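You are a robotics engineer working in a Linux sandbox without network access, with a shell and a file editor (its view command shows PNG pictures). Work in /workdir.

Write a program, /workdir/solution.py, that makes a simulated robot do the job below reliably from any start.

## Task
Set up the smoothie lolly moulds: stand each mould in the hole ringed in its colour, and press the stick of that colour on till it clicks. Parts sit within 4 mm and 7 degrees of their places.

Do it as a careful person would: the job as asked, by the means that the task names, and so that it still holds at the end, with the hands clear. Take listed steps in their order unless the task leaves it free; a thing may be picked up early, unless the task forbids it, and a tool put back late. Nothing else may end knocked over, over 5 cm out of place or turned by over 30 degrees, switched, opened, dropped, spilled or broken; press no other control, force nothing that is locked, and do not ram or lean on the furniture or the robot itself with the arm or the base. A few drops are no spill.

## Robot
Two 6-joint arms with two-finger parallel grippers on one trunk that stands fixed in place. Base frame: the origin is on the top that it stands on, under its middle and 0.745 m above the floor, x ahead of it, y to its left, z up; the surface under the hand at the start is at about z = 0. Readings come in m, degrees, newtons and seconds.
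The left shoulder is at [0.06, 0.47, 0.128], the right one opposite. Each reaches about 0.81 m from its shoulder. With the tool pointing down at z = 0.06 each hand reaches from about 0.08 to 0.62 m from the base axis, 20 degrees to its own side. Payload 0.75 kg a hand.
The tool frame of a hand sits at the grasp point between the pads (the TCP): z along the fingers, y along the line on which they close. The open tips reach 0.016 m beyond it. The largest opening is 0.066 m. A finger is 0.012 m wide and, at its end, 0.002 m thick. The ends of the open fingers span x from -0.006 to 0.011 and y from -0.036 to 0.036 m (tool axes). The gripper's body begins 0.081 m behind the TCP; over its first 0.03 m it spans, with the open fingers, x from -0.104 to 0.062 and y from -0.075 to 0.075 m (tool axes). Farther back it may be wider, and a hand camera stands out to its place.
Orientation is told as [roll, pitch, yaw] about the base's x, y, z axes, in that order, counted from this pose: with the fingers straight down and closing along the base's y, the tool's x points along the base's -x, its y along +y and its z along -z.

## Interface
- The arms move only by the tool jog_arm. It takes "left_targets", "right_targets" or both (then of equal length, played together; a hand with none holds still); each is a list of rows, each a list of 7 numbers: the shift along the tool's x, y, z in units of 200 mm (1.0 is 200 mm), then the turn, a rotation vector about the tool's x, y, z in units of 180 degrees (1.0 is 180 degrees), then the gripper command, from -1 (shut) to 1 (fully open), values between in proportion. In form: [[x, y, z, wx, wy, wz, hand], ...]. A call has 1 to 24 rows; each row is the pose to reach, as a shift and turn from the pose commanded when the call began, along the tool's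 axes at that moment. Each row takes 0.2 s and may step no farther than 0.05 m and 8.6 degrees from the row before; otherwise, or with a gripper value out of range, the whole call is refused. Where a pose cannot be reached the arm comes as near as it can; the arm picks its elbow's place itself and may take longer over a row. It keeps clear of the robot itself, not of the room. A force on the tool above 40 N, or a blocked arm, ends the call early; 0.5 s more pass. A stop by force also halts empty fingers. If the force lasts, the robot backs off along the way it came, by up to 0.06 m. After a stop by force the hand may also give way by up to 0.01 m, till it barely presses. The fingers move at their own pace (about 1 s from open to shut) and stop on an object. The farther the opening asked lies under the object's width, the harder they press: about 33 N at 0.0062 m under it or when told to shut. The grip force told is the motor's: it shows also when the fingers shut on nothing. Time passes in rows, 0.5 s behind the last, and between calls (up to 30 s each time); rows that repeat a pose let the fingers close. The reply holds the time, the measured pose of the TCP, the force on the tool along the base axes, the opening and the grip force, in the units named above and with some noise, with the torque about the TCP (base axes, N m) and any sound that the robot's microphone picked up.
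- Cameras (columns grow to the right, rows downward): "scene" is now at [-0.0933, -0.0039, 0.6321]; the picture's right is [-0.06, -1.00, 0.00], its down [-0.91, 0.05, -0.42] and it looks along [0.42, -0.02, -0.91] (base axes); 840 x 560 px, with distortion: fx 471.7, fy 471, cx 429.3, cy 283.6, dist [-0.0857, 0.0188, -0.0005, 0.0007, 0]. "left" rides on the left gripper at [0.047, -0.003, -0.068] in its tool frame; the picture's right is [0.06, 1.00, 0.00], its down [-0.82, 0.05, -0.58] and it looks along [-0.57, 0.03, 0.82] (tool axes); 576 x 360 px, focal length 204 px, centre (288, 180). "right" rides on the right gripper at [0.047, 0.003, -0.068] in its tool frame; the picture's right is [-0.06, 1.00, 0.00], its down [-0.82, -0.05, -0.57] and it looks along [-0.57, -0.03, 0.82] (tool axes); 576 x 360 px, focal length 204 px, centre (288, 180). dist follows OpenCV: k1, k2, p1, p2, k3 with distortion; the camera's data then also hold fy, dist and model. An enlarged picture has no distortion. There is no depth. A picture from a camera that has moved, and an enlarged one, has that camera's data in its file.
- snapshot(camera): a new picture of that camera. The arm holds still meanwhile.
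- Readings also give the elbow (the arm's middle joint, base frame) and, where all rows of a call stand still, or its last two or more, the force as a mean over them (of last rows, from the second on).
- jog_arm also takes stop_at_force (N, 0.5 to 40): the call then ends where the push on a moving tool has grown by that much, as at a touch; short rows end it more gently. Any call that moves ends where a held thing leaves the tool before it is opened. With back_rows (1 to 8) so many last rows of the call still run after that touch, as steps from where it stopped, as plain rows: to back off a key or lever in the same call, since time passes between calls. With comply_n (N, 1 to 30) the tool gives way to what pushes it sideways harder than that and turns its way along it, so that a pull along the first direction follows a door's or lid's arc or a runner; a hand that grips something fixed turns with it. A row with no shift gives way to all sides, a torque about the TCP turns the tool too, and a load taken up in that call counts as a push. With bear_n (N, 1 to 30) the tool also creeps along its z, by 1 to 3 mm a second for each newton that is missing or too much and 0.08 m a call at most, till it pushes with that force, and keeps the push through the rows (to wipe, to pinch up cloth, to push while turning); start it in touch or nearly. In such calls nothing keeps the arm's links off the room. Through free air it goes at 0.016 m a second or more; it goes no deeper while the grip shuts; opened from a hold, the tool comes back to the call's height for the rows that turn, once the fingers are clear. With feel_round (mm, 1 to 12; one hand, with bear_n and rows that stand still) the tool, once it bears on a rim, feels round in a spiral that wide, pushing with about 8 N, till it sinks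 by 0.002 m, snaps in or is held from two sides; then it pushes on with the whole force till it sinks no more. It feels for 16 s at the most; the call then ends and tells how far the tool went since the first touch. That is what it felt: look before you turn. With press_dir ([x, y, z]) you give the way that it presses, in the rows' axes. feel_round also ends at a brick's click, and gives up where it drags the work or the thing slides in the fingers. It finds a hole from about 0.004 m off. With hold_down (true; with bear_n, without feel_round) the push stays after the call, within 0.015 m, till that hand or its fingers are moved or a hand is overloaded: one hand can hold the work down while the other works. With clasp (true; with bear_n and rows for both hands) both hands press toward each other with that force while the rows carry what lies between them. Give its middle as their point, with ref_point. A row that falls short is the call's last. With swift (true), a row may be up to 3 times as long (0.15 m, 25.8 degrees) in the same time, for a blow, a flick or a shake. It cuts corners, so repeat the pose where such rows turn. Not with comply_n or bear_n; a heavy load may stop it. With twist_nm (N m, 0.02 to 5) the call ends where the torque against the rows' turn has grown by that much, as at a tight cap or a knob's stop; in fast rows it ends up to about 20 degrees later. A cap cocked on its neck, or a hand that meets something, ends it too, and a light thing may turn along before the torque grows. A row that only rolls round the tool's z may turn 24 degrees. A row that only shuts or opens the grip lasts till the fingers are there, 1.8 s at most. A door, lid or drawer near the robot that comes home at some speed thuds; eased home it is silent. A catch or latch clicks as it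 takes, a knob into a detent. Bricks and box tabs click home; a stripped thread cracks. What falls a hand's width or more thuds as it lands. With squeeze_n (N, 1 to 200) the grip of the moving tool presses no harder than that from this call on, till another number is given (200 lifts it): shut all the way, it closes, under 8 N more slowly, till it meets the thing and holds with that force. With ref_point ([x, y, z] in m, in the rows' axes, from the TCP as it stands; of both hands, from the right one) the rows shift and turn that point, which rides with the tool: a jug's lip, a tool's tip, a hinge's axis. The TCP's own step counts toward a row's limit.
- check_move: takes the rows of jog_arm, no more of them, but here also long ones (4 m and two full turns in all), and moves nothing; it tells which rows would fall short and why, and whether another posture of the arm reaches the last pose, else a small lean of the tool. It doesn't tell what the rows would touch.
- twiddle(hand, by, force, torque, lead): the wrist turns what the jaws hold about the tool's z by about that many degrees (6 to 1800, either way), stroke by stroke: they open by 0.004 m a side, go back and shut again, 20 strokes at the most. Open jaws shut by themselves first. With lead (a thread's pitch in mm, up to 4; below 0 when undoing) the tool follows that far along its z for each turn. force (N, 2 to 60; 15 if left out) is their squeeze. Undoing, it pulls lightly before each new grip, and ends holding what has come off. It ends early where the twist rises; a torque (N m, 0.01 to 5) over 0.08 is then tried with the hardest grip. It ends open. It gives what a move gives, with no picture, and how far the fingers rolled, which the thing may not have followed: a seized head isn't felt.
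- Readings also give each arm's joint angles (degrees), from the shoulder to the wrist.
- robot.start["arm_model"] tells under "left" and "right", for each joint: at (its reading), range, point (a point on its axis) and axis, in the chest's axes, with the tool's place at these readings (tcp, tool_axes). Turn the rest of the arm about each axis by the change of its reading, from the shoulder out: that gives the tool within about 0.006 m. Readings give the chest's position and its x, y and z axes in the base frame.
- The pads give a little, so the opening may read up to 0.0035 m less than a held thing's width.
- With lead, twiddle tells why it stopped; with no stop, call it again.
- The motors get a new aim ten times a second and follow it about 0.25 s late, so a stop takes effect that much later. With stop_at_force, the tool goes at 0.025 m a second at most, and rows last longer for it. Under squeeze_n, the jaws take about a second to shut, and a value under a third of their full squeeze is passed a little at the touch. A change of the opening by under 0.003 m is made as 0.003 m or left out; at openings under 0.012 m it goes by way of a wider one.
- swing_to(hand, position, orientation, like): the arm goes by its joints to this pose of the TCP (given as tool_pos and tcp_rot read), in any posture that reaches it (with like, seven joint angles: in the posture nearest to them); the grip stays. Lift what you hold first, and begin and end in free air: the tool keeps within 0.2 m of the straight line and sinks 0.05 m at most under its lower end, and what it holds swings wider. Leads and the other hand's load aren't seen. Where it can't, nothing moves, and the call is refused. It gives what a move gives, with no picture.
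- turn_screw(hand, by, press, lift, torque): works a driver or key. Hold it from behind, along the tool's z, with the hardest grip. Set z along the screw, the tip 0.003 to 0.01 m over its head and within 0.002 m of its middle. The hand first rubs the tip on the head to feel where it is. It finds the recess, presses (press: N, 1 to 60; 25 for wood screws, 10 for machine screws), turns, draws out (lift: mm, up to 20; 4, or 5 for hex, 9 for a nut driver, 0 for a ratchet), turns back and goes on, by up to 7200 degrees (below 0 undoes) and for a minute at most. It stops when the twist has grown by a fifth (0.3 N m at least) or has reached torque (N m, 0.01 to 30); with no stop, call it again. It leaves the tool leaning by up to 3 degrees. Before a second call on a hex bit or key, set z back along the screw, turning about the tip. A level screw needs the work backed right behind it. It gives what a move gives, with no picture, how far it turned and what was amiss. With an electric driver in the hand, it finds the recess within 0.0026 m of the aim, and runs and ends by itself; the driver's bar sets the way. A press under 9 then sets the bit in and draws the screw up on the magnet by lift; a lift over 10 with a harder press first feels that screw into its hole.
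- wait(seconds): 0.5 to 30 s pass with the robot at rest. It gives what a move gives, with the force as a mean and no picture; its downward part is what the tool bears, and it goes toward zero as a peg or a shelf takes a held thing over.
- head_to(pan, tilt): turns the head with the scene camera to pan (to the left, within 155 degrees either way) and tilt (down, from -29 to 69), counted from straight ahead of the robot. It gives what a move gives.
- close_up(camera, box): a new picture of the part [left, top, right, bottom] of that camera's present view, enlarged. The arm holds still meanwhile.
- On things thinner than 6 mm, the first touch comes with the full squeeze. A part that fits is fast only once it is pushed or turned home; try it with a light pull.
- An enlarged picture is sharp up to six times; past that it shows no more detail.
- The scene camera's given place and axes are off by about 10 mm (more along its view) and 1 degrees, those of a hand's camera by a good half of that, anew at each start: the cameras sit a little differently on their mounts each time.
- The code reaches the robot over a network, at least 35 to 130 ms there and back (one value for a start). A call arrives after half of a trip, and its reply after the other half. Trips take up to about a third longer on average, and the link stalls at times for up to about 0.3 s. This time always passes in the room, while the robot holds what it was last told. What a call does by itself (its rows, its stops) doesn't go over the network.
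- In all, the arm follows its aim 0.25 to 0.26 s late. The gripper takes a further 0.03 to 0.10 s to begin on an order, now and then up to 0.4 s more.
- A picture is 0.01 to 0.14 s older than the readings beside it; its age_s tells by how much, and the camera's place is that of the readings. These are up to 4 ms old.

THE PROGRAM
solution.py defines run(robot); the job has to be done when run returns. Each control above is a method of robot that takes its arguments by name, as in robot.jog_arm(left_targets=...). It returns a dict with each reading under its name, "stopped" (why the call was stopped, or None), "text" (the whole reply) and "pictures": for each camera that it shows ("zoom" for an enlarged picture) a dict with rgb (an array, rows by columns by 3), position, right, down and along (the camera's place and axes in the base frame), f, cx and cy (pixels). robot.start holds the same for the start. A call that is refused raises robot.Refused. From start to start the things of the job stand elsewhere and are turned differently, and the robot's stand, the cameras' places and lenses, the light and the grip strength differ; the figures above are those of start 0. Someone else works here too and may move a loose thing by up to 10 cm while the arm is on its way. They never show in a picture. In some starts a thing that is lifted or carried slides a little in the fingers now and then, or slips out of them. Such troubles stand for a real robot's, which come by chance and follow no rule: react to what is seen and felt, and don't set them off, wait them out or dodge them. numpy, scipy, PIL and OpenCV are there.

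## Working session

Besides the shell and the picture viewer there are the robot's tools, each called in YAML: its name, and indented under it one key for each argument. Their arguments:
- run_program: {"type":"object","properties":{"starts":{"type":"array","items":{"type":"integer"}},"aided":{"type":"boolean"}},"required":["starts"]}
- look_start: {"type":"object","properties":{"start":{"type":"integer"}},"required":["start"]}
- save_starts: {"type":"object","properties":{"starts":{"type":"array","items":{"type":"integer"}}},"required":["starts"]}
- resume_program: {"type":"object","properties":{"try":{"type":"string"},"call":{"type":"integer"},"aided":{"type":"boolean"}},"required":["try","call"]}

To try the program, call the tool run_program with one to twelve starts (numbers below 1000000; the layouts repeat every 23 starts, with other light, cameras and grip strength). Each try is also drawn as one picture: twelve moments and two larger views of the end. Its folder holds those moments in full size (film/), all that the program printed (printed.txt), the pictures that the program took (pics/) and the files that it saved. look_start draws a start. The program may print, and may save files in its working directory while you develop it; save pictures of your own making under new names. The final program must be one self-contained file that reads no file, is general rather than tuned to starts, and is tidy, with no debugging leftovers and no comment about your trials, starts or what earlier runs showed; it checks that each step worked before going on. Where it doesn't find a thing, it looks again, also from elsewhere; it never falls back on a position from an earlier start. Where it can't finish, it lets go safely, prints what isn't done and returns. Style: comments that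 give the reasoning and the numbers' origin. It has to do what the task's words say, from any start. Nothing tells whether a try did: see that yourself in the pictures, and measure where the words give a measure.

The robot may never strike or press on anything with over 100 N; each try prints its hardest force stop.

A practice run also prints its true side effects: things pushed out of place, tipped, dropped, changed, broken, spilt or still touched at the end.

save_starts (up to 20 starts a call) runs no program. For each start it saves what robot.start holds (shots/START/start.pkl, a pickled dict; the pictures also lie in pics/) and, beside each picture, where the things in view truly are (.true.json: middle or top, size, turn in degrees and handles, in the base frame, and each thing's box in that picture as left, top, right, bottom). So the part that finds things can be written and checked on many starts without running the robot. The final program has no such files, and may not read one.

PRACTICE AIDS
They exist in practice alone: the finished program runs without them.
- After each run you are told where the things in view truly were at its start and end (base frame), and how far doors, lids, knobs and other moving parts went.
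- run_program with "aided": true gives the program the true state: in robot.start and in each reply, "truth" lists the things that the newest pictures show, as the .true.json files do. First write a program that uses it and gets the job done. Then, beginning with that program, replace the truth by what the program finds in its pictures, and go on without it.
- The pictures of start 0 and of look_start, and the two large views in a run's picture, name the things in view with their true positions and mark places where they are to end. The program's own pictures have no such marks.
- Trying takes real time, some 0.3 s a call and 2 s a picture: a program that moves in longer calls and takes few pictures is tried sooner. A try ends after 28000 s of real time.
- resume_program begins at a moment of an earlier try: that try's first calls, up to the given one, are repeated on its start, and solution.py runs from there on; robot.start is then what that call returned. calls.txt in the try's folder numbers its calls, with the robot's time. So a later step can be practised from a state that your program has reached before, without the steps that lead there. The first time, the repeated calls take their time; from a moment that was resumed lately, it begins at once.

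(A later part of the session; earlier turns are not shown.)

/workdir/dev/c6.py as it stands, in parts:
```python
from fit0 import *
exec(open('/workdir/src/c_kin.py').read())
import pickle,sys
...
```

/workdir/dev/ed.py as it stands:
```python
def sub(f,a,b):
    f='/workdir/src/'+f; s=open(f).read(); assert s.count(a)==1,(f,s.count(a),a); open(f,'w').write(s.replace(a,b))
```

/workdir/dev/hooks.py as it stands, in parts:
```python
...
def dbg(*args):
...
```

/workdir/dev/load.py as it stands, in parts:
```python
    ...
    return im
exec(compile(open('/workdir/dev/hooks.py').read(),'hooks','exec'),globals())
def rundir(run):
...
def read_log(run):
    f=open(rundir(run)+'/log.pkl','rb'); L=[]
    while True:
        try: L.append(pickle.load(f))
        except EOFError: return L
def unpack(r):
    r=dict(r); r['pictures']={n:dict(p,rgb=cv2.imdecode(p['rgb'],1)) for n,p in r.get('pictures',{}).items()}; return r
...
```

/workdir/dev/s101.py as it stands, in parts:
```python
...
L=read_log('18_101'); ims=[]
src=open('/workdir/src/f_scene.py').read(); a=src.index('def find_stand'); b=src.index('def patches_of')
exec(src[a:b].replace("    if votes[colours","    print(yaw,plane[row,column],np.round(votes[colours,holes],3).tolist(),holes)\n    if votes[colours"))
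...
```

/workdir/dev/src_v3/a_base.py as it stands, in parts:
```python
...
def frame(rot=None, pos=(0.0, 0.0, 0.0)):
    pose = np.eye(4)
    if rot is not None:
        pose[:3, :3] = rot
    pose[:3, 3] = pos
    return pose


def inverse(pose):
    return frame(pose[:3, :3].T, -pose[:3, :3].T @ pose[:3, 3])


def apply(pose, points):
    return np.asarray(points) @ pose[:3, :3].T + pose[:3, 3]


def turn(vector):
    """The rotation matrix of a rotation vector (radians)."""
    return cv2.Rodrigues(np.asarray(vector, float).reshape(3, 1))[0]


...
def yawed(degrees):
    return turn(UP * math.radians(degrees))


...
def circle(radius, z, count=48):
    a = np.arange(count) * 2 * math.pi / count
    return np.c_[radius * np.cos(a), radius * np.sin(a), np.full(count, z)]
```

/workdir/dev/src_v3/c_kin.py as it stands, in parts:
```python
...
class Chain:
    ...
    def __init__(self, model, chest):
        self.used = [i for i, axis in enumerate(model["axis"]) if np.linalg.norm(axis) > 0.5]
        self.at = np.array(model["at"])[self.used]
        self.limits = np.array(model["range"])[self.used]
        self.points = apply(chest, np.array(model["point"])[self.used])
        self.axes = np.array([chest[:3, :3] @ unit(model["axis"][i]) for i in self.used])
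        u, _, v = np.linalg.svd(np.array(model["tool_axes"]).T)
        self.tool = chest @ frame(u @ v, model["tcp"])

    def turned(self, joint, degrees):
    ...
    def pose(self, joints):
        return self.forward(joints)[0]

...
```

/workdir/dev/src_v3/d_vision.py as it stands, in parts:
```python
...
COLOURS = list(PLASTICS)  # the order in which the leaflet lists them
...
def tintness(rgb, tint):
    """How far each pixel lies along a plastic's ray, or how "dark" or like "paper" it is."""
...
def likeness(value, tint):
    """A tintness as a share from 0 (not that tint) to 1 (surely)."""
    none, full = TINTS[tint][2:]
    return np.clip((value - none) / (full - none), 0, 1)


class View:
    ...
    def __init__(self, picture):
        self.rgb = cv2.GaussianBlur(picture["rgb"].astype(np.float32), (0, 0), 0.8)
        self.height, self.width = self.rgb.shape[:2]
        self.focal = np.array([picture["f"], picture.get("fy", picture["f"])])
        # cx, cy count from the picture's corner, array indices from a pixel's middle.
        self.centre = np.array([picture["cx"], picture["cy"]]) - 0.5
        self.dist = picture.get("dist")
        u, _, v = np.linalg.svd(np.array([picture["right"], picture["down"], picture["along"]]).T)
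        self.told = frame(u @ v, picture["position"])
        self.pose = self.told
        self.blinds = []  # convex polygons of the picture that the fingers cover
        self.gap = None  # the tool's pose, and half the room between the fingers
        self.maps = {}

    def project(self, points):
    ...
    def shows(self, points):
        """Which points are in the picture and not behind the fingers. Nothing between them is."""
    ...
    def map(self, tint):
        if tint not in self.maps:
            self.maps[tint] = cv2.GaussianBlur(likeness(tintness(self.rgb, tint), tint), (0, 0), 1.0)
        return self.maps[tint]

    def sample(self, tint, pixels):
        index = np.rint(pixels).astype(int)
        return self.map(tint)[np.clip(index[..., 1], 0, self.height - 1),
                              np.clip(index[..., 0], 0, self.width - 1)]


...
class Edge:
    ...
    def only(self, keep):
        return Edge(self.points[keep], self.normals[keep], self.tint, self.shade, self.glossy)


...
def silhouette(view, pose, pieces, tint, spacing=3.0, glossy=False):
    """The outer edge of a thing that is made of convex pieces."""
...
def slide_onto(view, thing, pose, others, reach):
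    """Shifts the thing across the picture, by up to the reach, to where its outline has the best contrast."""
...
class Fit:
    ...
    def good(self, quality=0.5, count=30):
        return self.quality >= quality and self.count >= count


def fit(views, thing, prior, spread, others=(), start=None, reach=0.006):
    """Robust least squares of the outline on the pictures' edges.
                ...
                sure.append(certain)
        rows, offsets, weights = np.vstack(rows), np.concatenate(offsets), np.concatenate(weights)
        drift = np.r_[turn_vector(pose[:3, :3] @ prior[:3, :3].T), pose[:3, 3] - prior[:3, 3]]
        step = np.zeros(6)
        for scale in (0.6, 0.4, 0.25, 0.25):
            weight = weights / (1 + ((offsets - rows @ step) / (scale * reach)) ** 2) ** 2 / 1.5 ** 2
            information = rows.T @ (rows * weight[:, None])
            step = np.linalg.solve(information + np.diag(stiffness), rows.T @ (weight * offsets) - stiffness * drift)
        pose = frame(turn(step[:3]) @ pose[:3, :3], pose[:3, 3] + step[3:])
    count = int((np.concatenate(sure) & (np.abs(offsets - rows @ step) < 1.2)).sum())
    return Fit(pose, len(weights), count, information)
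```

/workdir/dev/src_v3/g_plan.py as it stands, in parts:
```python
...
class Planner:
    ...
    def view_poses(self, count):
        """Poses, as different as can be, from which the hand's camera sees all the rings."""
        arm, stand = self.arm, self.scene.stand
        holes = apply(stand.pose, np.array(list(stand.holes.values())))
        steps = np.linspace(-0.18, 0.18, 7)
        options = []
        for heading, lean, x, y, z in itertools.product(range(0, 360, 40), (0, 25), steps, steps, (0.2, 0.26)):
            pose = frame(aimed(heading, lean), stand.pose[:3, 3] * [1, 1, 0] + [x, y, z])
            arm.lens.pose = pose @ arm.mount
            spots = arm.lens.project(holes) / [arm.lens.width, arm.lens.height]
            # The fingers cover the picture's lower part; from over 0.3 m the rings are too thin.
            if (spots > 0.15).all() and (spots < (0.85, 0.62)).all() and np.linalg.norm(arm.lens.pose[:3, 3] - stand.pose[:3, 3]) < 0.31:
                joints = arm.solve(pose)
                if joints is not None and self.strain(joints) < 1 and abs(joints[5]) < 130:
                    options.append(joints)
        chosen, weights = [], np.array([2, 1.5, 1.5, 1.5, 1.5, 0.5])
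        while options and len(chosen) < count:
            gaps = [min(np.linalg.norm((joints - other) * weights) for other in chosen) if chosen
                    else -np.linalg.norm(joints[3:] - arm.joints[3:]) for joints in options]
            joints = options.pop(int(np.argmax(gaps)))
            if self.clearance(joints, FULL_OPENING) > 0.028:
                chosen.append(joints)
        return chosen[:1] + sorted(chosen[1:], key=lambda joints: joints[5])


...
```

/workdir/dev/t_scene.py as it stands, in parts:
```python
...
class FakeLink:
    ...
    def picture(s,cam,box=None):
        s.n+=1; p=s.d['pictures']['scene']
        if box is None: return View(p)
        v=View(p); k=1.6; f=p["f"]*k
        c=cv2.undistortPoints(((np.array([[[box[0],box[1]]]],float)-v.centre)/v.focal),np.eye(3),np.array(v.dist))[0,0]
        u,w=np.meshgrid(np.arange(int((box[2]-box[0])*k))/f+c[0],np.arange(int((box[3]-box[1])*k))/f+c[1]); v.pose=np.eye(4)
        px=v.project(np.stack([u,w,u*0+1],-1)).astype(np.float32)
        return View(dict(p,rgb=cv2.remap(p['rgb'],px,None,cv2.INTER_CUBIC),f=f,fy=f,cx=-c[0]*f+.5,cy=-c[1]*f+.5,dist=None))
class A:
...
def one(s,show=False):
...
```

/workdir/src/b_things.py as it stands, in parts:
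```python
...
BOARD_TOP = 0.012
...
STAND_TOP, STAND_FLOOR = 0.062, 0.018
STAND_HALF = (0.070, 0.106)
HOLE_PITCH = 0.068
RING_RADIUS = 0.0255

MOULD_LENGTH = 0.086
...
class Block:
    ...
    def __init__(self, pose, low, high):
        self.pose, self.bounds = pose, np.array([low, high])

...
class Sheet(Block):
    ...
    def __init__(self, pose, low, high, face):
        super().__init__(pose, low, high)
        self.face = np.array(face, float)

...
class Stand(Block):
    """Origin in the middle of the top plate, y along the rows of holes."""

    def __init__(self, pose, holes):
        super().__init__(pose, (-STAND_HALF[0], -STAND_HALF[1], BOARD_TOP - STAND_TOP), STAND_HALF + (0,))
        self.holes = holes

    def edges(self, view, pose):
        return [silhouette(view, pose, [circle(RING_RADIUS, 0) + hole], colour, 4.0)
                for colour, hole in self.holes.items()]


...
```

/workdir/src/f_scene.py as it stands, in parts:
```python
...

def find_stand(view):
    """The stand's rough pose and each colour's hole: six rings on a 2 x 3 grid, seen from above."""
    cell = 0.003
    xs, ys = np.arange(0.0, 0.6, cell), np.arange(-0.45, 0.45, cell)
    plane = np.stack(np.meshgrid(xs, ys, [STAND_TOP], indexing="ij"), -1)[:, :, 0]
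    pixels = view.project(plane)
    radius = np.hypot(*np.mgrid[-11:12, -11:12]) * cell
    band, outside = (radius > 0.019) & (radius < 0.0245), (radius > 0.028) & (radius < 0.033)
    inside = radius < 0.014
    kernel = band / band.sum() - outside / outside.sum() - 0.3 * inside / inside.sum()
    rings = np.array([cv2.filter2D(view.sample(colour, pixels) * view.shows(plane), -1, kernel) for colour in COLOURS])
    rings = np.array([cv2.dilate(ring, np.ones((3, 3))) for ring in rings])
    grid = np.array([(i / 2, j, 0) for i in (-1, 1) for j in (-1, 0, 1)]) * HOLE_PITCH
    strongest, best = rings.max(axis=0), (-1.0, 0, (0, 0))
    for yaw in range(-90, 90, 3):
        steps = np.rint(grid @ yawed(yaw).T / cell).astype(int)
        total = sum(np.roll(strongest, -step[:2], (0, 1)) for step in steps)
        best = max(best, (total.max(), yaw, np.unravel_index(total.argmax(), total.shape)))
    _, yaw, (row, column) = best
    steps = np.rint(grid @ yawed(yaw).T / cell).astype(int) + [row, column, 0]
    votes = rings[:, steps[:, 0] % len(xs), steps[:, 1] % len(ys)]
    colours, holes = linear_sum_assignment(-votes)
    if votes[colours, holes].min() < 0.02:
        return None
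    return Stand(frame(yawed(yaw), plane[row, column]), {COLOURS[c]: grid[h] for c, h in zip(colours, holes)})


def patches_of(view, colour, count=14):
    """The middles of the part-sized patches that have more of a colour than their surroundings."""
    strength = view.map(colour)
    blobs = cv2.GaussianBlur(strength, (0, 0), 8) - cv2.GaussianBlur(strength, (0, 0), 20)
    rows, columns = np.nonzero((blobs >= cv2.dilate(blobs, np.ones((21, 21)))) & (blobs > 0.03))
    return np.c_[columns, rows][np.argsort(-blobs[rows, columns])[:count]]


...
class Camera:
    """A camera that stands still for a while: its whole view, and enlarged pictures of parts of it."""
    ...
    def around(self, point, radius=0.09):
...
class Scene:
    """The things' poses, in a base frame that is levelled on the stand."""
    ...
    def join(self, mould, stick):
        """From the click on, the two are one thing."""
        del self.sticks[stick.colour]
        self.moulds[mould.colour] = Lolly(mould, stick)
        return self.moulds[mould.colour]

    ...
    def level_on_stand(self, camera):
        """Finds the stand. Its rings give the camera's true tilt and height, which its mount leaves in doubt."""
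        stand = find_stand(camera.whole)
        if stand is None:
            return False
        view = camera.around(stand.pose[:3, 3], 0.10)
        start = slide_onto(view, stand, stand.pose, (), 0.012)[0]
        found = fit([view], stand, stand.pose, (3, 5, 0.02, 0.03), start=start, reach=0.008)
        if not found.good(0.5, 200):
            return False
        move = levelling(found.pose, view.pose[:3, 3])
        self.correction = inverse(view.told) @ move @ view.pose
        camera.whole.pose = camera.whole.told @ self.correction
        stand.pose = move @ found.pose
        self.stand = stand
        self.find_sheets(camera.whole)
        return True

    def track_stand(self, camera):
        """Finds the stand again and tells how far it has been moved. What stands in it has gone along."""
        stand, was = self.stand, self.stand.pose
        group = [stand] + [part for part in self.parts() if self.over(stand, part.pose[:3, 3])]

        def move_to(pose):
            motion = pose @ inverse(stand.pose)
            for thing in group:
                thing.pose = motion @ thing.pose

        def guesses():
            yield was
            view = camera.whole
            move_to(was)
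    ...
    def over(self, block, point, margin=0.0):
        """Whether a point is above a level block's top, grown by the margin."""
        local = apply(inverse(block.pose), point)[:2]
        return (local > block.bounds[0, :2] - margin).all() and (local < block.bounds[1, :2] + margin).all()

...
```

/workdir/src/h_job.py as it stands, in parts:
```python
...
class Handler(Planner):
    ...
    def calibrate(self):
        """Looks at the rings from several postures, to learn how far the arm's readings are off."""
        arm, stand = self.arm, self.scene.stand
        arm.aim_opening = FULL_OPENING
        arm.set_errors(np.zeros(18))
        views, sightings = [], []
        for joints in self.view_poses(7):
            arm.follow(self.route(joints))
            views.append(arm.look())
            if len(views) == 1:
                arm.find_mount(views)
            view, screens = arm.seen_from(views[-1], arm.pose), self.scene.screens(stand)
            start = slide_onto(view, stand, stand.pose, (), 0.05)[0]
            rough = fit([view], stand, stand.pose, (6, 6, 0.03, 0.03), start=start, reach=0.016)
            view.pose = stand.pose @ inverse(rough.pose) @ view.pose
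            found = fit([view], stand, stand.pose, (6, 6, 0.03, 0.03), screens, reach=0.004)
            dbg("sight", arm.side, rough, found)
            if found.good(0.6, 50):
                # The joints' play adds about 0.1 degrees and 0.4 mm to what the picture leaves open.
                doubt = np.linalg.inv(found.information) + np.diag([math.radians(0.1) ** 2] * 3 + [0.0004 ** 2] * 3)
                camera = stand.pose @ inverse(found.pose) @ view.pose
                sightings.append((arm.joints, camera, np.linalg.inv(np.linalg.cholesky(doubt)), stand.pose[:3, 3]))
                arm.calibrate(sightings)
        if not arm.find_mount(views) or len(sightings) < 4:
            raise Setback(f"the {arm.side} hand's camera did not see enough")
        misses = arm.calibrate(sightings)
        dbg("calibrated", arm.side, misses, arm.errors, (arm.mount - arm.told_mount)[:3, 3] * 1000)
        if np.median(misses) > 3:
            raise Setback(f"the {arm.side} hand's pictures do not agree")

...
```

View /tmp/show.png

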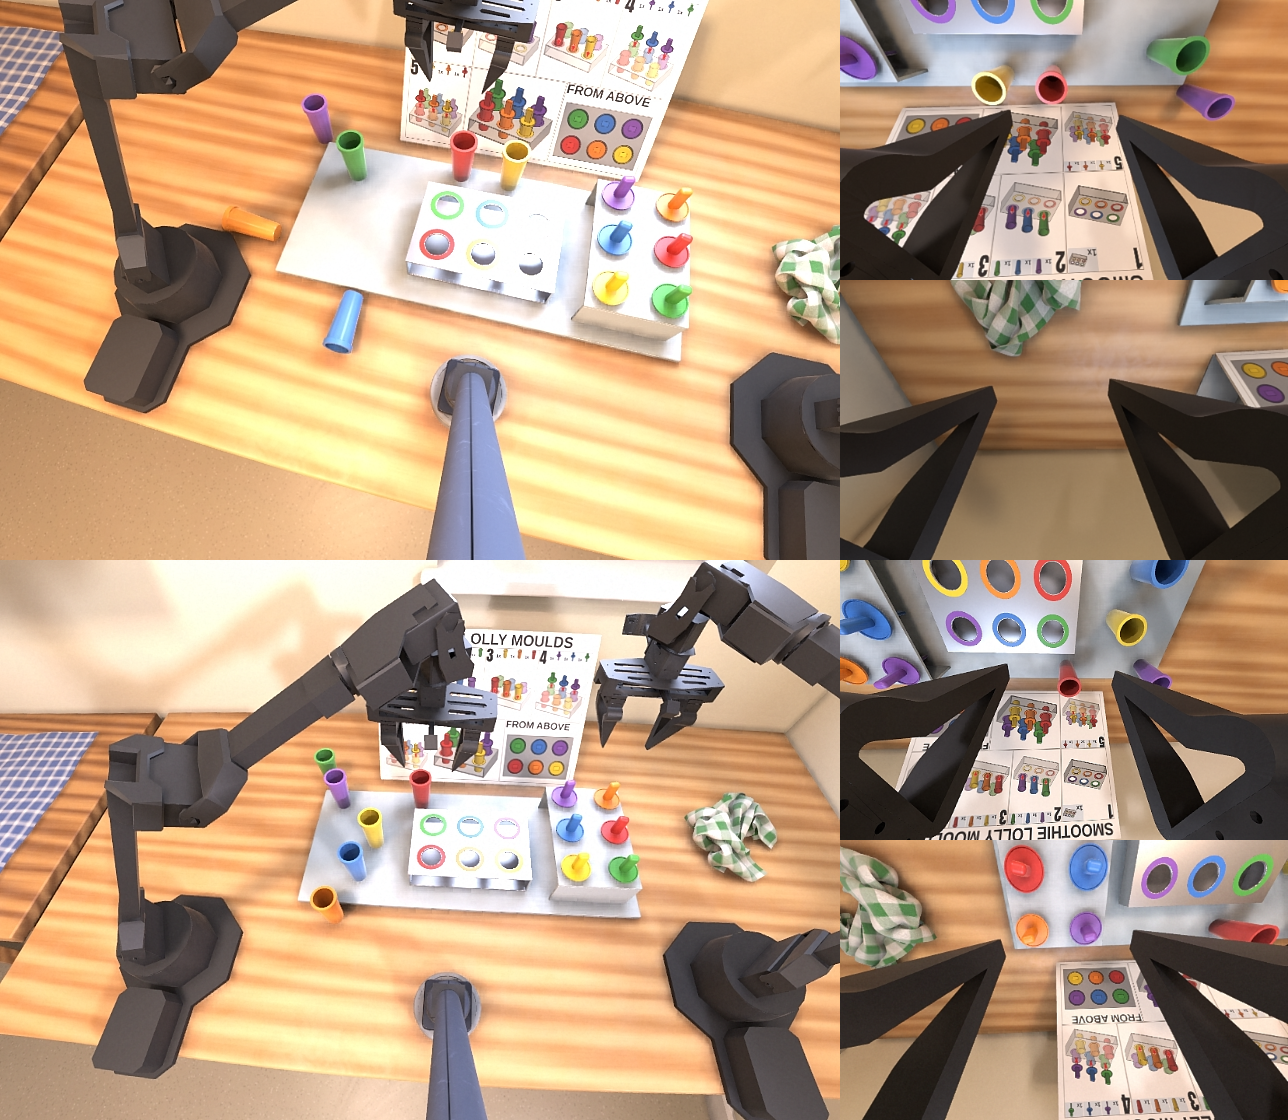

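```bash
cd /workdir; cp -r src dev/src_v4; cat > /tmp/e1.py <<'E'
import sys; sys.path.insert(0,'/workdir/dev')
from ed import sub
B='/workdir/src/b_things.py'; D='/workdir/src/d_vision.py'; F='/workdir/src/f_scene.py'; H='/workdir/src/h_job.py'; A='/workdir/src/a_base.py'
sub(B,'''HOLE_PITCH = 0.068
RING_RADIUS = 0.0255
''','''HOLES = 0.068 * np.array([(row, column, 0) for row in (-0.5, 0.5) for column in (-1, 0, 1)])
RING_RADIUS, RING_WIDTH = 0.0255, 0.007
''')
sub(B,'''    def __init__(self, pose, holes):
        super().__init__(pose, (-STAND_HALF[0], -STAND_HALF[1], BOARD_TOP - STAND_TOP), STAND_HALF + (0,))
        self.holes = holes

    def edges(self, view, pose):
        return [silhouette(view, pose, [circle(RING_RADIUS, 0) + hole], colour, 4.0)
                for colour, hole in self.holes.items()]
''','''    def __init__(self, pose):
        super().__init__(pose, (-STAND_HALF[0], -STAND_HALF[1], BOARD_TOP - STAND_TOP), STAND_HALF + (0,))
        self.votes, self.holes = np.zeros((6, 6)), {}

    def read_colours(self, view, pose):
        """Gives each colour a hole. Glare can hide a ring or turn orange to yellow, so every picture has a vote."""
        bands = apply(pose, HOLES[:, None] + circle(RING_RADIUS - RING_WIDTH / 2, 0))
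        self.votes += [(view.sample(colour, view.project(bands)) * view.shows(bands)).mean(axis=1) for colour in COLOURS]
        self.holes = dict(zip(COLOURS, HOLES[linear_sum_assignment(-self.votes)[1]]))

    def edges(self, view, pose):
        rings = [silhouette(view, pose, [circle(RING_RADIUS, 0) + hole], colour, 4.0) for colour, hole in self.holes.items()]
        return [ring.only(view.sample("glare", view.project(ring.points)) < 0.5) for ring in rings]
''')
sub(D,'''        if tint not in self.maps:
            self.maps[tint] = cv2.GaussianBlur(likeness(tintness(self.rgb, tint), tint), (0, 0), 1.0)
        return self.maps[tint]
''','''        """Each pixel's likeness to a tint. "glare" is where all around is pure white, so that nothing can be told."""
        if tint == "glare" and tint not in self.maps:
            self.maps[tint] = cv2.erode((self.rgb.min(axis=2) > 240).astype(np.float32), np.ones((11, 11)))
        elif tint not in self.maps:
            self.maps[tint] = cv2.GaussianBlur(likeness(tintness(self.rgb, tint), tint), (0, 0), 1.0)
        return self.maps[tint]
''')
s=open(F).read(); a=s.index('def find_stand'); b=s.index('def patches_of')
s=s[:a]+'''def stand_guesses(view, count=4):
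    """Rough poses of the stand, the best first: where a plan of the table shows rings on the grid of the holes."""
    cell, yaws = 0.003, range(-90, 90, 3)
    plan = np.stack(np.meshgrid(np.arange(0.0, 0.6, cell), np.arange(-0.45, 0.45, cell), STAND_TOP, indexing="ij"), -1)[:, :, 0]
    pixels, shown = view.project(plan), view.shows(plan)
    radius = np.hypot(*np.mgrid[-11:12, -11:12]) * cell
    band, outside, inside = (radius > 0.019) & (radius < 0.0245), (radius > 0.028) & (radius < 0.033), radius < 0.014
    kernel = band / band.sum() - outside / outside.sum() - 0.3 * inside / inside.sum()
    rings = np.max([cv2.filter2D(view.sample(colour, pixels) * shown, -1, kernel) for colour in COLOURS], axis=0)
    # Six pale rings are to count for more than three bright ones, and glare may hide one.
    rings = np.maximum(np.sqrt(rings.clip(0)), 0.15 * cv2.filter2D(view.sample("glare", pixels) * shown, -1, band / band.sum()))
    rings = cv2.dilate(rings, np.ones((3, 3)))
    totals = np.array([sum(np.roll(rings, -step[:2], (0, 1)) for step in np.rint(HOLES @ yawed(yaw).T / cell).astype(int))
                       for yaw in yaws])
    for _ in range(count):
        best, row, column = np.unravel_index(totals.argmax(), totals.shape)
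        yield frame(yawed(yaws[best]), plan[row, column])
        totals[:, np.linalg.norm(plan - plan[row, column], axis=2) < 0.03] = 0


'''+s[b:]
open(F,'w').write(s)
sub(F,'''        stand = find_stand(camera.whole)
        if stand is None:
            return False
        view = camera.around(stand.pose[:3, 3], 0.10)
        start = slide_onto(view, stand, stand.pose, (), 0.012)[0]
        found = fit([view], stand, stand.pose, (3, 5, 0.02, 0.03), start=start, reach=0.008)
        if not found.good(0.5, 200):
            return False
''','''        tries = []
        for guess in stand_guesses(camera.whole):
            stand, view = Stand(guess), camera.around(guess[:3, 3], 0.10)
            stand.read_colours(view, guess)
            start = slide_onto(view, stand, guess, (), 0.012)[0]
            tries.append((fit([view], stand, guess, (3, 5, 0.02, 0.03), start=start, reach=0.008), stand, view))
            dbg("guess", guess, tries[-1][0])
            if tries[-1][0].good(0.85, 200):
                break
        # A guess that is off by one hole still fits four rings of the six.
        found, stand, view = max(tries, key=lambda entry: entry[0].count * entry[0].quality)
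        if not found.good(0.7, 200):
            return False
''')
sub(F,'''        def move_to(pose):
            motion = pose @ inverse(stand.pose)
            for thing in group:
                thing.pose = motion @ thing.pose
''','''        places = [inverse(was) @ thing.pose for thing in group]

        def move_to(pose):
            for thing, place in zip(group, places):
                thing.pose = squared(pose @ place)
''')
sub(F,'''part.pose[:3, 3])]

        places''','''part.pose[:3, 3])]
        places''')
sub(A,'''def apply(pose''','''def squared(pose):
    """The pose with its axes made square again; rounding errors grow when poses are chained over and over."""
    u, _, v = np.linalg.svd(pose[:3, :3])
    return frame(u @ v, pose[:3, 3])


def apply(pose''')
sub(D,'''        u, _, v = np.linalg.svd(np.array([picture["right"], picture["down"], picture["along"]]).T)
        self.told = frame(u @ v, picture["position"])
''','''        self.told = squared(frame(np.array([picture["right"], picture["down"], picture["along"]]).T, picture["position"]))
''')
sub('/workdir/src/c_kin.py','''        u, _, v = np.linalg.svd(np.array(model["tool_axes"]).T)
        self.tool = chest @ frame(u @ v, model["tcp"])
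''','''        self.tool = chest @ squared(frame(np.array(model["tool_axes"]).T, model["tcp"]))
''')
sub(D,'''        pose = frame(turn(step[:3]) @ pose[:3, :3], pose[:3, 3] + step[3:])''','''        pose = squared(frame(turn(step[:3]) @ pose[:3, :3], pose[:3, 3] + step[3:]))''')
sub(H,'''            view.pose = stand.pose @ inverse(rough.pose) @ view.pose
''','''            view.pose = stand.pose @ inverse(rough.pose) @ view.pose
            if rough.good(0.3):
                stand.read_colours(view, stand.pose)
''')
sub('/workdir/src/g_plan.py','''apply(stand.pose, np.array(list(stand.holes.values())))''','''apply(stand.pose, HOLES)''')
E
python3 /tmp/e1.py; cat > dev/t_light2.py <<'E'
import os; os.chdir('/workdir')
from t_scene import *
import load
S=[int(a) for a in sys.argv[1:]] or sorted(int(p.split('/')[-1]) for p in glob.glob('/workdir/shots/*'))
load.Scene.find_sheets=lambda s,v:None
Q=[]
for s in S:
    d=pickle.load(open(f'/workdir/shots/{s}/start.pkl','rb')); T={t['name']:t for t in json.load(open(f'/workdir/shots/{s}/pics/000_scene.true.json'))['things']}
    got=[]; load.dbg=lambda *a:got.append(a)
    sc=Scene(FakeLink(d),[A(.47),A(-.47)]); ok=sc.level_on_stand(Camera(sc.head_picture))
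    c=T['lolly stand']['centre'][:2]
    order=ok and ''.join(sorted(sc.stand.holes,key=lambda k:tuple(sc.stand.holes[k]))[i][0] for i in range(6))
    Q.append(got[0][2].quality)
    if not ok or len(got)>1 or order!='yorpbg' or np.linalg.norm(sc.stand.pose[:2,3]-c)>0.035:
        print(s,ok,order,[(np.round((g[1][:2,3]-c)*1000).tolist(),round(g[2].quality,2),g[2].count) for g in got])
print(np.percentile(Q,[0,5,25,50]))
E
cd dev; time python3 t_light2.py
```

```text
Traceback (most recent call last):
  File "/tmp/e1.py", line 4, in <module>
    sub(B,'''HOLE_PITCH = 0.068
    ~~~^^^^^^^^^^^^^^^^^^^^^^^^
  File "/workdir/dev/ed.py", line 2, in sub
    f='/workdir/src/'+f; s=open(f).read(); assert s.count(a)==1,(f,s.count(a),a); open(f,'w').write(s.replace(a,b))
                           ~~~~^^^
FileNotFoundError: [Errno 2] No such file or directory: '/workdir/src//workdir/src/b_things.py'
Traceback (most recent call last):
  File "/workdir/dev/t_light2.py", line 13, in <module>
    Q.append(got[0][2].quality)
             ~~~^^^
IndexError: list index out of range

real	0m0.466s
user	0m0.564s
sys	0m0.048s
```

```bash
cd /workdir; cat > dev/ed.py <<'E'
def sub(f,a,b):
    f=f if f[0]=='/' else '/workdir/src/'+f; s=open(f).read(); assert s.count(a)==1,(f,s.count(a),a); open(f,'w').write(s.replace(a,b))
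E
python3 /tmp/e1.py; cd dev; time python3 t_light2.py
```

```text
17 False False [([-24.0, 2.0], 1.0, 188), ([-24.0, 71.0], 0.68, 122), ([12.0, 32.0], 0.69, 122), ([-57.0, 35.0], 0.64, 122)]
26 False False [([-1.0, 7.0], 1.0, 198), ([32.0, 40.0], 0.69, 132), ([-1.0, 79.0], 0.68, 134), ([-34.0, 40.0], 0.64, 132)]
29 False False [([11.0, -8.0], 1.0, 192), ([44.0, 28.0], 0.69, 128), ([-19.0, 28.0], 0.64, 128), ([14.0, 58.0], 0.67, 128)]
31 False False [([27.0, 2.0], 1.0, 192), ([66.0, 38.0], 0.53, 94), ([30.0, 71.0], 0.68, 126), ([-6.0, 38.0], 0.67, 126)]
32 False False [([-3.0, 9.0], 1.0, 184), ([30.0, 45.0], 0.51, 92), ([-36.0, 39.0], 0.66, 124), ([-9.0, 75.0], 0.66, 124)]
101 False False [([183.0, -183.0], 0.28, 45), ([222.0, -105.0], 0.27, 41), ([-12.0, -21.0], 0.64, 125), ([222.0, -63.0], 0.21, 31)]
1010 False False [([-1.0, -6.0], 0.99, 190), ([-31.0, 27.0], 0.64, 128), ([35.0, 33.0], 0.69, 128), ([5.0, 63.0], 0.66, 128)]
1022 False False [([-9.0, -6.0], 1.0, 183), ([27.0, -222.0], 0.34, 64), ([-9.0, -189.0], 0.26, 53), ([213.0, -81.0], 0.2, 30)]
1025 False False [([12.0, -9.0], 0.99, 182), ([48.0, 27.0], 0.71, 127), ([18.0, 60.0], 0.66, 123), ([-18.0, 24.0], 0.64, 123)]
1040 False False [([-1.0, 7.0], 1.0, 195), ([35.0, 40.0], 0.69, 130), ([2.0, 79.0], 0.67, 131), ([-31.0, 46.0], 0.64, 130)]
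1075 False False [([-18.0, -10.0], 1.0, 192), ([-18.0, 62.0], 0.67, 125), ([-48.0, 26.0], 0.65, 125), ([18.0, 23.0], 0.69, 125)]
1086 False False [([5.0, 4.0], 1.0, 199), ([41.0, 37.0], 0.68, 130), ([8.0, 76.0], 0.66, 133), ([-28.0, 37.0], 0.66, 133)]
1092 False False [([3.0, 7.0], 1.0, 187), ([-30.0, 40.0], 0.67, 127), ([33.0, 43.0], 0.33, 61), ([3.0, 76.0], 0.65, 127)]
1097 False False [([35.0, 25.0], 0.42, 94), ([5.0, -11.0], 0.71, 115), ([239.0, -56.0], 0.21, 40), ([29.0, -242.0], 0.17, 33)]
1106 False False [([5.0, -2.0], 0.96, 186), ([-28.0, 31.0], 0.64, 124), ([8.0, 67.0], 0.65, 124), ([38.0, 31.0], 0.45, 84)]
1112 False False [([-12.0, -1.0], 0.96, 187), ([24.0, 32.0], 0.69, 130), ([-45.0, 38.0], 0.64, 130), ([-9.0, 68.0], 0.67, 130)]
1114 False False [([-18.0, 6.0], 1.0, 192), ([-48.0, 39.0], 0.64, 128), ([-18.0, 75.0], 0.67, 128), ([15.0, 39.0], 0.69, 128)]
[0.3 1.  1.  1. ]
real	0m17.905s
user	0m16.959s
sys	0m1.028s
```

```bash
cd /workdir; python3 - <<'E'
import sys; sys.path.insert(0,'dev')
from ed import sub
sub('f_scene.py',"- 0.3 * inside","- inside")
sub('f_scene.py',"def stand_guesses(view, count=4)","def stand_guesses(view, count=6)")
sub('/workdir/dev/t_scene.py',"k=1.6;","k=min(6,840/(box[2]-box[0])) if getattr(s,'big',1) else 1.6;")
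E
cd dev; python3 - <<'E'
from load import *
L=read_log('18_110')
for n,k,r in L[:12]:
    if r.get('pictures'): print(n,k,[unpack(r)['pictures'][p]['rgb'].shape for p in r['pictures']])
E
time python3 t_light2.py
```

```text
start None [(560, 840, 3), (360, 576, 3), (360, 576, 3)]
snapshot {'camera': 'scene'} [(560, 840, 3)]
close_up {'camera': 'scene', 'box': [361, 243, 531, 356]} [(564, 840, 3)]
snapshot {'camera': 'scene'} [(560, 840, 3)]
close_up {'camera': 'scene', 'box': [353, 237, 537, 360]} [(564, 840, 3)]
close_up {'camera': 'scene', 'box': [481, 224, 624, 319]} [(564, 840, 3)]
close_up {'camera': 'scene', 'box': [472, 256, 624, 357]} [(564, 840, 3)]
close_up {'camera': 'scene', 'box': [514, 307, 669, 410]} [(564, 840, 3)]
close_up {'camera': 'scene', 'box': [463, 293, 623, 399]} [(564, 840, 3)]
close_up {'camera': 'scene', 'box': [528, 234, 666, 327]} [(564, 840, 3)]
3 False False [([11.0, -2.0], 0.7, 464), ([8.0, 70.0], 0.55, 362), ([-22.0, 34.0], 0.58, 368), ([44.0, 34.0], 0.55, 357), ([11.0, -65.0], 0.42, 282), ([-25.0, -35.0], 0.43, 281)]
6 True yorpbg [([-1.0, 4.0], 0.78, 503), ([35.0, 43.0], 0.6, 385), ([-1.0, 76.0], 0.58, 378), ([-31.0, 40.0], 0.58, 377), ([-1.0, -59.0], 0.5, 321), ([-34.0, -26.0], 0.49, 315)]
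7 True yorpbg [([8.0, 13.0], 0.8, 508), ([44.0, 52.0], 0.6, 380), ([-22.0, 49.0], 0.58, 377), ([8.0, 82.0], 0.59, 379), ([-22.0, -20.0], 0.5, 322), ([41.0, -20.0], 0.52, 328)]
8 True yorpbg [([6.0, 11.0], 0.83, 519), ([6.0, 80.0], 0.6, 374), ([-27.0, 47.0], 0.59, 375), ([39.0, 47.0], 0.62, 385), ([6.0, -55.0], 0.52, 334), ([-27.0, -19.0], 0.5, 322)]
9 False False [([15.0, 9.0], 0.68, 439), ([-18.0, 45.0], 0.53, 338), ([51.0, 45.0], 0.55, 356), ([15.0, 81.0], 0.51, 338), ([15.0, -54.0], 0.4, 251), ([-18.0, -24.0], 0.41, 260)]
11 True yorpbg [([3.0, -8.0], 0.82, 516), ([-30.0, 25.0], 0.59, 377), ([-30.0, -44.0], 0.5, 318), ([3.0, 61.0], 0.6, 378), ([42.0, 28.0], 0.31, 195), ([6.0, -77.0], 0.51, 322)]
12 True yorpbg [([0.0, -7.0], 0.82, 514), ([-3.0, 62.0], 0.56, 352), ([-30.0, 26.0], 0.56, 355), ([36.0, 32.0], 0.58, 363), ([0.0, -73.0], 0.49, 313), ([-30.0, -37.0], 0.49, 310)]
13 True yorpbg [([3.0, 12.0], 0.73, 446), ([-27.0, 45.0], 0.55, 330), ([6.0, 81.0], 0.54, 334), ([36.0, 45.0], 0.56, 342), ([-30.0, -24.0], 0.42, 246), ([36.0, -24.0], 0.43, 260)]
17 False False [([-24.0, 2.0], 0.67, 416), ([-57.0, 35.0], 0.54, 330), ([12.0, 35.0], 0.54, 331), ([-18.0, 71.0], 0.54, 329), ([-24.0, -64.0], 0.42, 267), ([-57.0, -34.0], 0.42, 260)]
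22 True yorpbg [([5.0, -3.0], 0.76, 481), ([-28.0, 33.0], 0.52, 326), ([8.0, 66.0], 0.55, 345), ([38.0, 30.0], 0.56, 348), ([-61.0, 0.0], 0.4, 254), ([-28.0, -33.0], 0.49, 311)]
23 True yorpbg [([-19.0, -20.0], 0.82, 542), ([-55.0, 16.0], 0.6, 399), ([-22.0, 52.0], 0.6, 398), ([17.0, 19.0], 0.63, 410), ([-52.0, -53.0], 0.5, 330), ([14.0, -53.0], 0.52, 340)]
24 True yorpbg [([-4.0, -7.0], 0.81, 511), ([-37.0, 32.0], 0.58, 368), ([-7.0, 62.0], 0.59, 369), ([29.0, 29.0], 0.6, 374), ([-37.0, -37.0], 0.53, 339), ([-1.0, -70.0], 0.52, 335)]
25 True yorpbg [([-28.0, -17.0], 0.8, 525), ([-61.0, 19.0], 0.57, 367), ([-28.0, 52.0], 0.58, 375), ([5.0, 16.0], 0.58, 372), ([-61.0, -53.0], 0.54, 349), ([-28.0, -83.0], 0.53, 357)]
28 True yorpbg [([-4.0, 1.0], 0.84, 528), ([-34.0, 34.0], 0.55, 353), ([32.0, 34.0], 0.56, 353), ([-4.0, 73.0], 0.55, 354), ([-34.0, -32.0], 0.55, 347), ([-7.0, -65.0], 0.57, 358)]
29 True yorpbg [([11.0, -8.0], 0.71, 436), ([47.0, 28.0], 0.55, 342), ([-19.0, 28.0], 0.54, 342), ([14.0, 58.0], 0.54, 339), ([8.0, -74.0], 0.44, 270), ([80.0, -8.0], 0.42, 256)]
31 True yorpbg [([27.0, 2.0], 0.79, 517), ([60.0, 38.0], 0.6, 391), ([27.0, 71.0], 0.58, 376), ([-6.0, 38.0], 0.59, 377), ([27.0, -67.0], 0.47, 316), ([-9.0, -34.0], 0.47, 307)]
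32 True yorpbg [([-3.0, 9.0], 0.75, 461), ([-36.0, 39.0], 0.52, 324), ([-9.0, 75.0], 0.53, 333), ([30.0, 39.0], 0.54, 328), ([-33.0, -27.0], 0.47, 287), ([-3.0, -57.0], 0.49, 296)]
34 True yorpbg [([-3.0, 1.0], 0.82, 519), ([-36.0, -35.0], 0.55, 353), ([-36.0, 34.0], 0.51, 334), ([30.0, -35.0], 0.53, 333), ([-6.0, -68.0], 0.54, 343), ([-3.0, 67.0], 0.53, 337)]
35 True yorpbg [([-3.0, 5.0], 0.76, 480), ([-33.0, 41.0], 0.55, 345), ([-3.0, 71.0], 0.56, 348), ([30.0, 35.0], 0.57, 352), ([-36.0, -31.0], 0.48, 309), ([-3.0, -61.0], 0.48, 306)]
36 True yorpbg [([0.0, 0.0], 0.76, 473), ([-33.0, 36.0], 0.53, 334), ([33.0, 33.0], 0.56, 348), ([3.0, 72.0], 0.54, 337), ([-33.0, -30.0], 0.48, 302), ([33.0, -33.0], 0.48, 302)]
37 True yorpbg [([20.0, 6.0], 0.81, 544), ([-16.0, 39.0], 0.56, 364), ([-16.0, -30.0], 0.51, 339), ([17.0, 75.0], 0.56, 369), ([53.0, 42.0], 0.58, 378), ([20.0, -63.0], 0.5, 344)]
38 True yorpbg [([-4.0, 6.0], 0.76, 480), ([-37.0, 39.0], 0.55, 352), ([-4.0, 75.0], 0.56, 351), ([32.0, 42.0], 0.57, 357), ([-37.0, -30.0], 0.46, 293), ([-4.0, -60.0], 0.44, 279)]
101 False False [([-12.0, -21.0], 0.31, 191), ([24.0, 15.0], 0.33, 191), ([-42.0, 12.0], 0.35, 189), ([-9.0, 51.0], 0.31, 188), ([-45.0, 81.0], 0.29, 142), ([6.0, 117.0], 0.19, 108)]
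1000 True yorpbg [([12.0, -20.0], 0.77, 494), ([-24.0, 13.0], 0.55, 347), ([45.0, 16.0], 0.56, 351), ([12.0, 49.0], 0.54, 340), ([-21.0, -53.0], 0.5, 321), ([12.0, -89.0], 0.52, 339)]
1001 False False [([-12.0, 5.0], 0.58, 363), ([-42.0, 41.0], 0.42, 258), ([-12.0, 77.0], 0.42, 265), ([24.0, 41.0], 0.44, 269), ([54.0, 5.0], 0.38, 229), ([-42.0, -28.0], 0.4, 237)]
1002 True yorpbg [([3.0, 0.0], 0.83, 512), ([-27.0, 36.0], 0.59, 371), ([6.0, 69.0], 0.62, 384), ([39.0, 33.0], 0.61, 377), ([-27.0, -30.0], 0.53, 334), ([3.0, -66.0], 0.55, 339)]
1003 False False [([-10.0, 0.0], 0.63, 397), ([-10.0, 69.0], 0.47, 293), ([-40.0, 33.0], 0.47, 297), ([26.0, 33.0], 0.5, 313), ([-40.0, -36.0], 0.41, 256), ([-4.0, -69.0], 0.41, 267)]
1004 True yorpbg [([-16.0, 6.0], 0.8, 519), ([-16.0, 72.0], 0.6, 386), ([20.0, 42.0], 0.62, 392), ([-46.0, 36.0], 0.59, 379), ([-49.0, -30.0], 0.49, 322), ([20.0, -30.0], 0.53, 341)]
1005 True yorpbg [([8.0, -2.0], 0.73, 476), ([8.0, 67.0], 0.56, 361), ([-25.0, 37.0], 0.55, 354), ([41.0, 34.0], 0.56, 362), ([8.0, -68.0], 0.44, 289), ([-25.0, -35.0], 0.46, 288)]
1008 True yorpbg [([-3.0, 2.0], 0.83, 508), ([30.0, 38.0], 0.61, 370), ([-33.0, 38.0], 0.58, 360), ([-3.0, 68.0], 0.59, 360), ([-33.0, -34.0], 0.52, 318), ([33.0, -28.0], 0.52, 312)]
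1010 False False [([-1.0, -6.0], 0.58, 359), ([-31.0, 33.0], 0.41, 261), ([5.0, 63.0], 0.41, 257), ([35.0, 33.0], 0.31, 194), ([-34.0, -39.0], 0.37, 229), ([-4.0, -69.0], 0.37, 228)]
1011 True yorpbg [([-1.0, -6.0], 0.83, 522), ([-37.0, 27.0], 0.58, 373), ([-4.0, 63.0], 0.59, 379), ([-34.0, -36.0], 0.48, 306), ([32.0, 30.0], 0.61, 386), ([-1.0, -69.0], 0.5, 312)]
1016 True yorpbg [([5.0, -3.0], 0.77, 496), ([-28.0, 36.0], 0.58, 378), ([8.0, 69.0], 0.57, 364), ([44.0, 33.0], 0.61, 389), ([41.0, -39.0], 0.51, 326), ([-25.0, -36.0], 0.49, 322)]
1017 False False [([5.0, 1.0], 0.64, 423), ([-28.0, 40.0], 0.52, 328), ([38.0, 37.0], 0.49, 320), ([5.0, 70.0], 0.49, 330), ([-31.0, -35.0], 0.39, 247), ([38.0, -32.0], 0.4, 262)]
1018 True yorpbg [([8.0, 4.0], 0.85, 532), ([44.0, 37.0], 0.64, 396), ([8.0, 73.0], 0.62, 383), ([-22.0, 37.0], 0.61, 383), ([-22.0, -32.0], 0.54, 343), ([8.0, -62.0], 0.54, 347)]
1021 True yorpbg [([-6.0, -18.0], 0.81, 508), ([-36.0, 18.0], 0.6, 381), ([-6.0, 54.0], 0.62, 386), ([30.0, 18.0], 0.65, 399), ([-36.0, -51.0], 0.5, 319), ([-6.0, -87.0], 0.51, 323)]
1022 False False [([-9.0, -6.0], 0.58, 354), ([-42.0, 21.0], 0.43, 255), ([-6.0, 60.0], 0.42, 249), ([27.0, 24.0], 0.34, 203), ([-39.0, -42.0], 0.4, 239), ([-9.0, -75.0], 0.28, 178)]
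1024 False False [([-3.0, 2.0], 0.6, 378), ([-36.0, 38.0], 0.39, 250), ([-36.0, -31.0], 0.44, 277), ([-3.0, 71.0], 0.38, 241), ([30.0, -31.0], 0.48, 298), ([33.0, 35.0], 0.24, 149)]
1025 False False [([12.0, -9.0], 0.62, 378), ([18.0, 60.0], 0.48, 296), ([-18.0, 24.0], 0.49, 293), ([48.0, 24.0], 0.5, 305), ([45.0, -42.0], 0.37, 225), ([78.0, -9.0], 0.35, 207)]
1029 True yorpbg [([-9.0, 11.0], 0.78, 495), ([-39.0, 47.0], 0.55, 352), ([24.0, 47.0], 0.58, 365), ([-6.0, 80.0], 0.57, 358), ([-6.0, -58.0], 0.51, 331), ([30.0, -25.0], 0.54, 349)]
1030 True yorpbg [([-10.0, 5.0], 0.83, 521), ([26.0, 38.0], 0.64, 395), ([-10.0, 74.0], 0.62, 390), ([-43.0, 38.0], 0.61, 382), ([29.0, -28.0], 0.52, 323), ([-43.0, -28.0], 0.49, 307)]
1031 False False [([-6.0, -4.0], 0.62, 395), ([30.0, 35.0], 0.5, 314), ([-36.0, 32.0], 0.48, 300), ([-6.0, 68.0], 0.49, 311), ([63.0, 2.0], 0.35, 217), ([27.0, -34.0], 0.35, 222)]
1035 True yorpbg [([11.0, -11.0], 0.84, 529), ([11.0, 55.0], 0.57, 362), ([50.0, 25.0], 0.59, 372), ([-19.0, 22.0], 0.55, 352), ([-22.0, -47.0], 0.52, 332), ([44.0, -47.0], 0.55, 347)]
1038 True yorpbg [([-1.0, 4.0], 0.73, 456), ([-1.0, 73.0], 0.57, 356), ([-31.0, 37.0], 0.55, 349), ([32.0, 37.0], 0.57, 354), ([35.0, -26.0], 0.48, 297), ([-1.0, -62.0], 0.45, 283)]
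1040 True yorpbg [([-1.0, 7.0], 0.85, 535), ([-31.0, 43.0], 0.57, 371), ([32.0, 40.0], 0.6, 377), ([2.0, 76.0], 0.57, 366), ([-31.0, -26.0], 0.53, 343), ([2.0, -56.0], 0.52, 332)]
1044 True yorpbg [([-3.0, -18.0], 0.8, 512), ([-33.0, 18.0], 0.58, 367), ([30.0, 18.0], 0.59, 372), ([0.0, 51.0], 0.58, 375), ([-33.0, -51.0], 0.51, 315), ([-6.0, -84.0], 0.49, 312)]
1047 False False [([-6.0, 5.0], 0.68, 425), ([-6.0, 74.0], 0.5, 317), ([-36.0, 38.0], 0.5, 309), ([27.0, 38.0], 0.52, 324), ([-36.0, -31.0], 0.43, 256), ([30.0, -31.0], 0.29, 181)]
1048 True yorpbg [([-9.0, 0.0], 0.84, 523), ([-6.0, 72.0], 0.6, 377), ([-39.0, 36.0], 0.58, 367), ([24.0, 36.0], 0.63, 389), ([-39.0, -30.0], 0.47, 293), ([-6.0, -63.0], 0.52, 322)]
1051 True yorpbg [([-4.0, 4.0], 0.83, 517), ([-37.0, 37.0], 0.62, 391), ([-7.0, 73.0], 0.65, 399), ([29.0, 37.0], 0.66, 405), ([-34.0, -32.0], 0.5, 315), ([-4.0, -62.0], 0.49, 311)]
1060 True yorpbg [([8.0, -2.0], 0.81, 520), ([-25.0, 34.0], 0.57, 369), ([41.0, 37.0], 0.6, 378), ([11.0, 70.0], 0.58, 374), ([-25.0, -35.0], 0.52, 339), ([5.0, -71.0], 0.52, 339)]
1068 False False [([-6.0, 3.0], 0.68, 425), ([-6.0, 75.0], 0.48, 300), ([-36.0, 39.0], 0.5, 301), ([30.0, 42.0], 0.5, 307), ([-36.0, -30.0], 0.43, 254), ([30.0, -30.0], 0.42, 261)]
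1069 True yorpbg [([-9.0, 10.0], 0.81, 493), ([-39.0, -20.0], 0.55, 340), ([-39.0, 40.0], 0.52, 326), ([27.0, -20.0], 0.43, 257), ([-3.0, -56.0], 0.58, 349), ([27.0, 46.0], 0.12, 63)]
1071 True yorpbg [([-15.0, 0.0], 0.85, 519), ([-45.0, 30.0], 0.6, 374), ([21.0, 30.0], 0.64, 391), ([-9.0, 66.0], 0.62, 382), ([21.0, -30.0], 0.56, 336), ([-15.0, -66.0], 0.54, 333)]
1072 False False [([-1.0, 9.0], 0.6, 368), ([-1.0, 75.0], 0.45, 281), ([35.0, 39.0], 0.41, 252), ([-31.0, 39.0], 0.46, 276), ([71.0, 9.0], 0.33, 197), ([2.0, 141.0], 0.21, 138)]
1075 True yorpbg [([-18.0, -10.0], 0.82, 506), ([-48.0, 26.0], 0.57, 356), ([-12.0, 59.0], 0.57, 353), ([15.0, 23.0], 0.59, 357), ([-51.0, -46.0], 0.53, 335), ([-21.0, -76.0], 0.56, 353)]
1076 True yorpbg [([5.0, -7.0], 0.8, 497), ([-25.0, 29.0], 0.59, 360), ([38.0, 29.0], 0.6, 362), ([2.0, 59.0], 0.59, 357), ([-25.0, -43.0], 0.51, 318), ([5.0, -73.0], 0.5, 322)]
1079 True yorpbg [([-10.0, 6.0], 0.81, 511), ([-40.0, 39.0], 0.56, 362), ([26.0, 42.0], 0.59, 370), ([-40.0, -24.0], 0.5, 321), ([-4.0, 75.0], 0.55, 354), ([-4.0, -57.0], 0.51, 322)]
1086 True yorpbg [([5.0, 4.0], 0.84, 537), ([-28.0, 40.0], 0.59, 379), ([38.0, 40.0], 0.61, 391), ([8.0, 73.0], 0.57, 371), ([-28.0, -29.0], 0.54, 345), ([38.0, -32.0], 0.54, 342)]
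1090 True yorpbg [([-12.0, -12.0], 0.73, 456), ([-42.0, 21.0], 0.55, 338), ([-15.0, 57.0], 0.54, 339), ([21.0, 21.0], 0.42, 262), ([-42.0, -45.0], 0.45, 279), ([24.0, -45.0], 0.46, 280)]
1092 True yorpbg [([3.0, 7.0], 0.73, 456), ([-30.0, 40.0], 0.51, 320), ([0.0, 76.0], 0.5, 323), ([39.0, 43.0], 0.41, 254), ([-33.0, -29.0], 0.44, 274), ([36.0, -29.0], 0.33, 202)]
1093 True yorpbg [([9.0, -7.0], 0.8, 512), ([-24.0, 32.0], 0.54, 345), ([-24.0, -46.0], 0.5, 325), ([45.0, 29.0], 0.41, 260), ([9.0, 62.0], 0.56, 355), ([9.0, -73.0], 0.49, 320)]
1094 True yorpbg [([-15.0, 18.0], 0.79, 482), ([21.0, 57.0], 0.6, 363), ([-9.0, 84.0], 0.57, 352), ([-45.0, 54.0], 0.57, 347), ([21.0, -12.0], 0.53, 321), ([-15.0, -48.0], 0.53, 323)]
1096 True yorpbg [([2.0, 6.0], 0.81, 513), ([-31.0, 39.0], 0.59, 375), ([-31.0, -24.0], 0.49, 316), ([35.0, 45.0], 0.62, 386), ([2.0, 75.0], 0.6, 381), ([5.0, -60.0], 0.52, 328)]
1097 False False [([5.0, -11.0], 0.5, 195), ([-1.0, 58.0], 0.38, 193), ([32.0, 25.0], 0.3, 177), ([-31.0, 22.0], 0.35, 193), ([-31.0, 94.0], 0.37, 175), ([38.0, 91.0], 0.35, 174)]
1099 True yorpbg [([5.0, 2.0], 0.76, 491), ([-28.0, 41.0], 0.59, 372), ([38.0, 38.0], 0.58, 373), ([8.0, 71.0], 0.56, 355), ([-31.0, -34.0], 0.47, 306), ([2.0, -67.0], 0.46, 310)]
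1101 True yorpbg [([5.0, -11.0], 0.83, 530), ([-28.0, 25.0], 0.58, 368), ([38.0, 31.0], 0.6, 379), ([2.0, 58.0], 0.59, 374), ([68.0, -11.0], 0.41, 254), ([-28.0, -44.0], 0.49, 317)]
1104 True yorpbg [([5.0, -11.0], 0.74, 482), ([-25.0, 25.0], 0.55, 352), ([41.0, 25.0], 0.57, 369), ([8.0, 58.0], 0.55, 359), ([-25.0, -47.0], 0.47, 302), ([5.0, -80.0], 0.45, 298)]
1106 False False [([5.0, -2.0], 0.53, 333), ([-28.0, 31.0], 0.4, 248), ([38.0, 31.0], 0.4, 249), ([8.0, 67.0], 0.41, 255), ([8.0, -68.0], 0.34, 217), ([-25.0, -35.0], 0.34, 209)]
1107 True yorpbg [([5.0, -2.0], 0.71, 467), ([38.0, 34.0], 0.55, 356), ([-28.0, 34.0], 0.55, 350), ([5.0, 70.0], 0.56, 359), ([38.0, -35.0], 0.43, 282), ([-28.0, -35.0], 0.46, 296)]
1109 True yorpbg [([5.0, 4.0], 0.72, 474), ([41.0, 40.0], 0.55, 360), ([-28.0, 40.0], 0.57, 361), ([2.0, 73.0], 0.55, 366), ([2.0, -65.0], 0.46, 293), ([-31.0, -32.0], 0.46, 297)]
1112 False False [([-12.0, -1.0], 0.63, 391), ([-45.0, 38.0], 0.49, 305), ([21.0, 32.0], 0.51, 315), ([-9.0, 68.0], 0.5, 313), ([-12.0, -70.0], 0.38, 231), ([-45.0, -31.0], 0.37, 219)]
1113 True yorpbg [([6.0, 6.0], 0.8, 499), ([-24.0, 36.0], 0.6, 368), ([3.0, 72.0], 0.59, 376), ([39.0, 36.0], 0.61, 381), ([-24.0, -33.0], 0.48, 283), ([6.0, -63.0], 0.46, 285)]
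1114 True yorpbg [([-18.0, 6.0], 0.76, 472), ([-48.0, 39.0], 0.55, 354), ([-18.0, 75.0], 0.57, 354), ([15.0, 39.0], 0.58, 355), ([-48.0, -24.0], 0.45, 290), ([-15.0, -63.0], 0.45, 282)]
1115 False False [([-9.0, -8.0], 0.67, 409), ([-39.0, -44.0], 0.47, 277), ([-39.0, 25.0], 0.47, 282), ([30.0, 28.0], 0.26, 156), ([-9.0, 61.0], 0.47, 289), ([-3.0, -74.0], 0.45, 275)]
1118 True yorpbg [([-4.0, 9.0], 0.82, 518), ([-34.0, 42.0], 0.59, 377), ([-34.0, -21.0], 0.51, 329), ([32.0, 42.0], 0.63, 392), ([2.0, 78.0], 0.59, 378), ([2.0, -54.0], 0.5, 316)]
[0.3 0.6 0.8 0.9]
real	1m11.891s
user	1m11.247s
sys	0m2.641s
```

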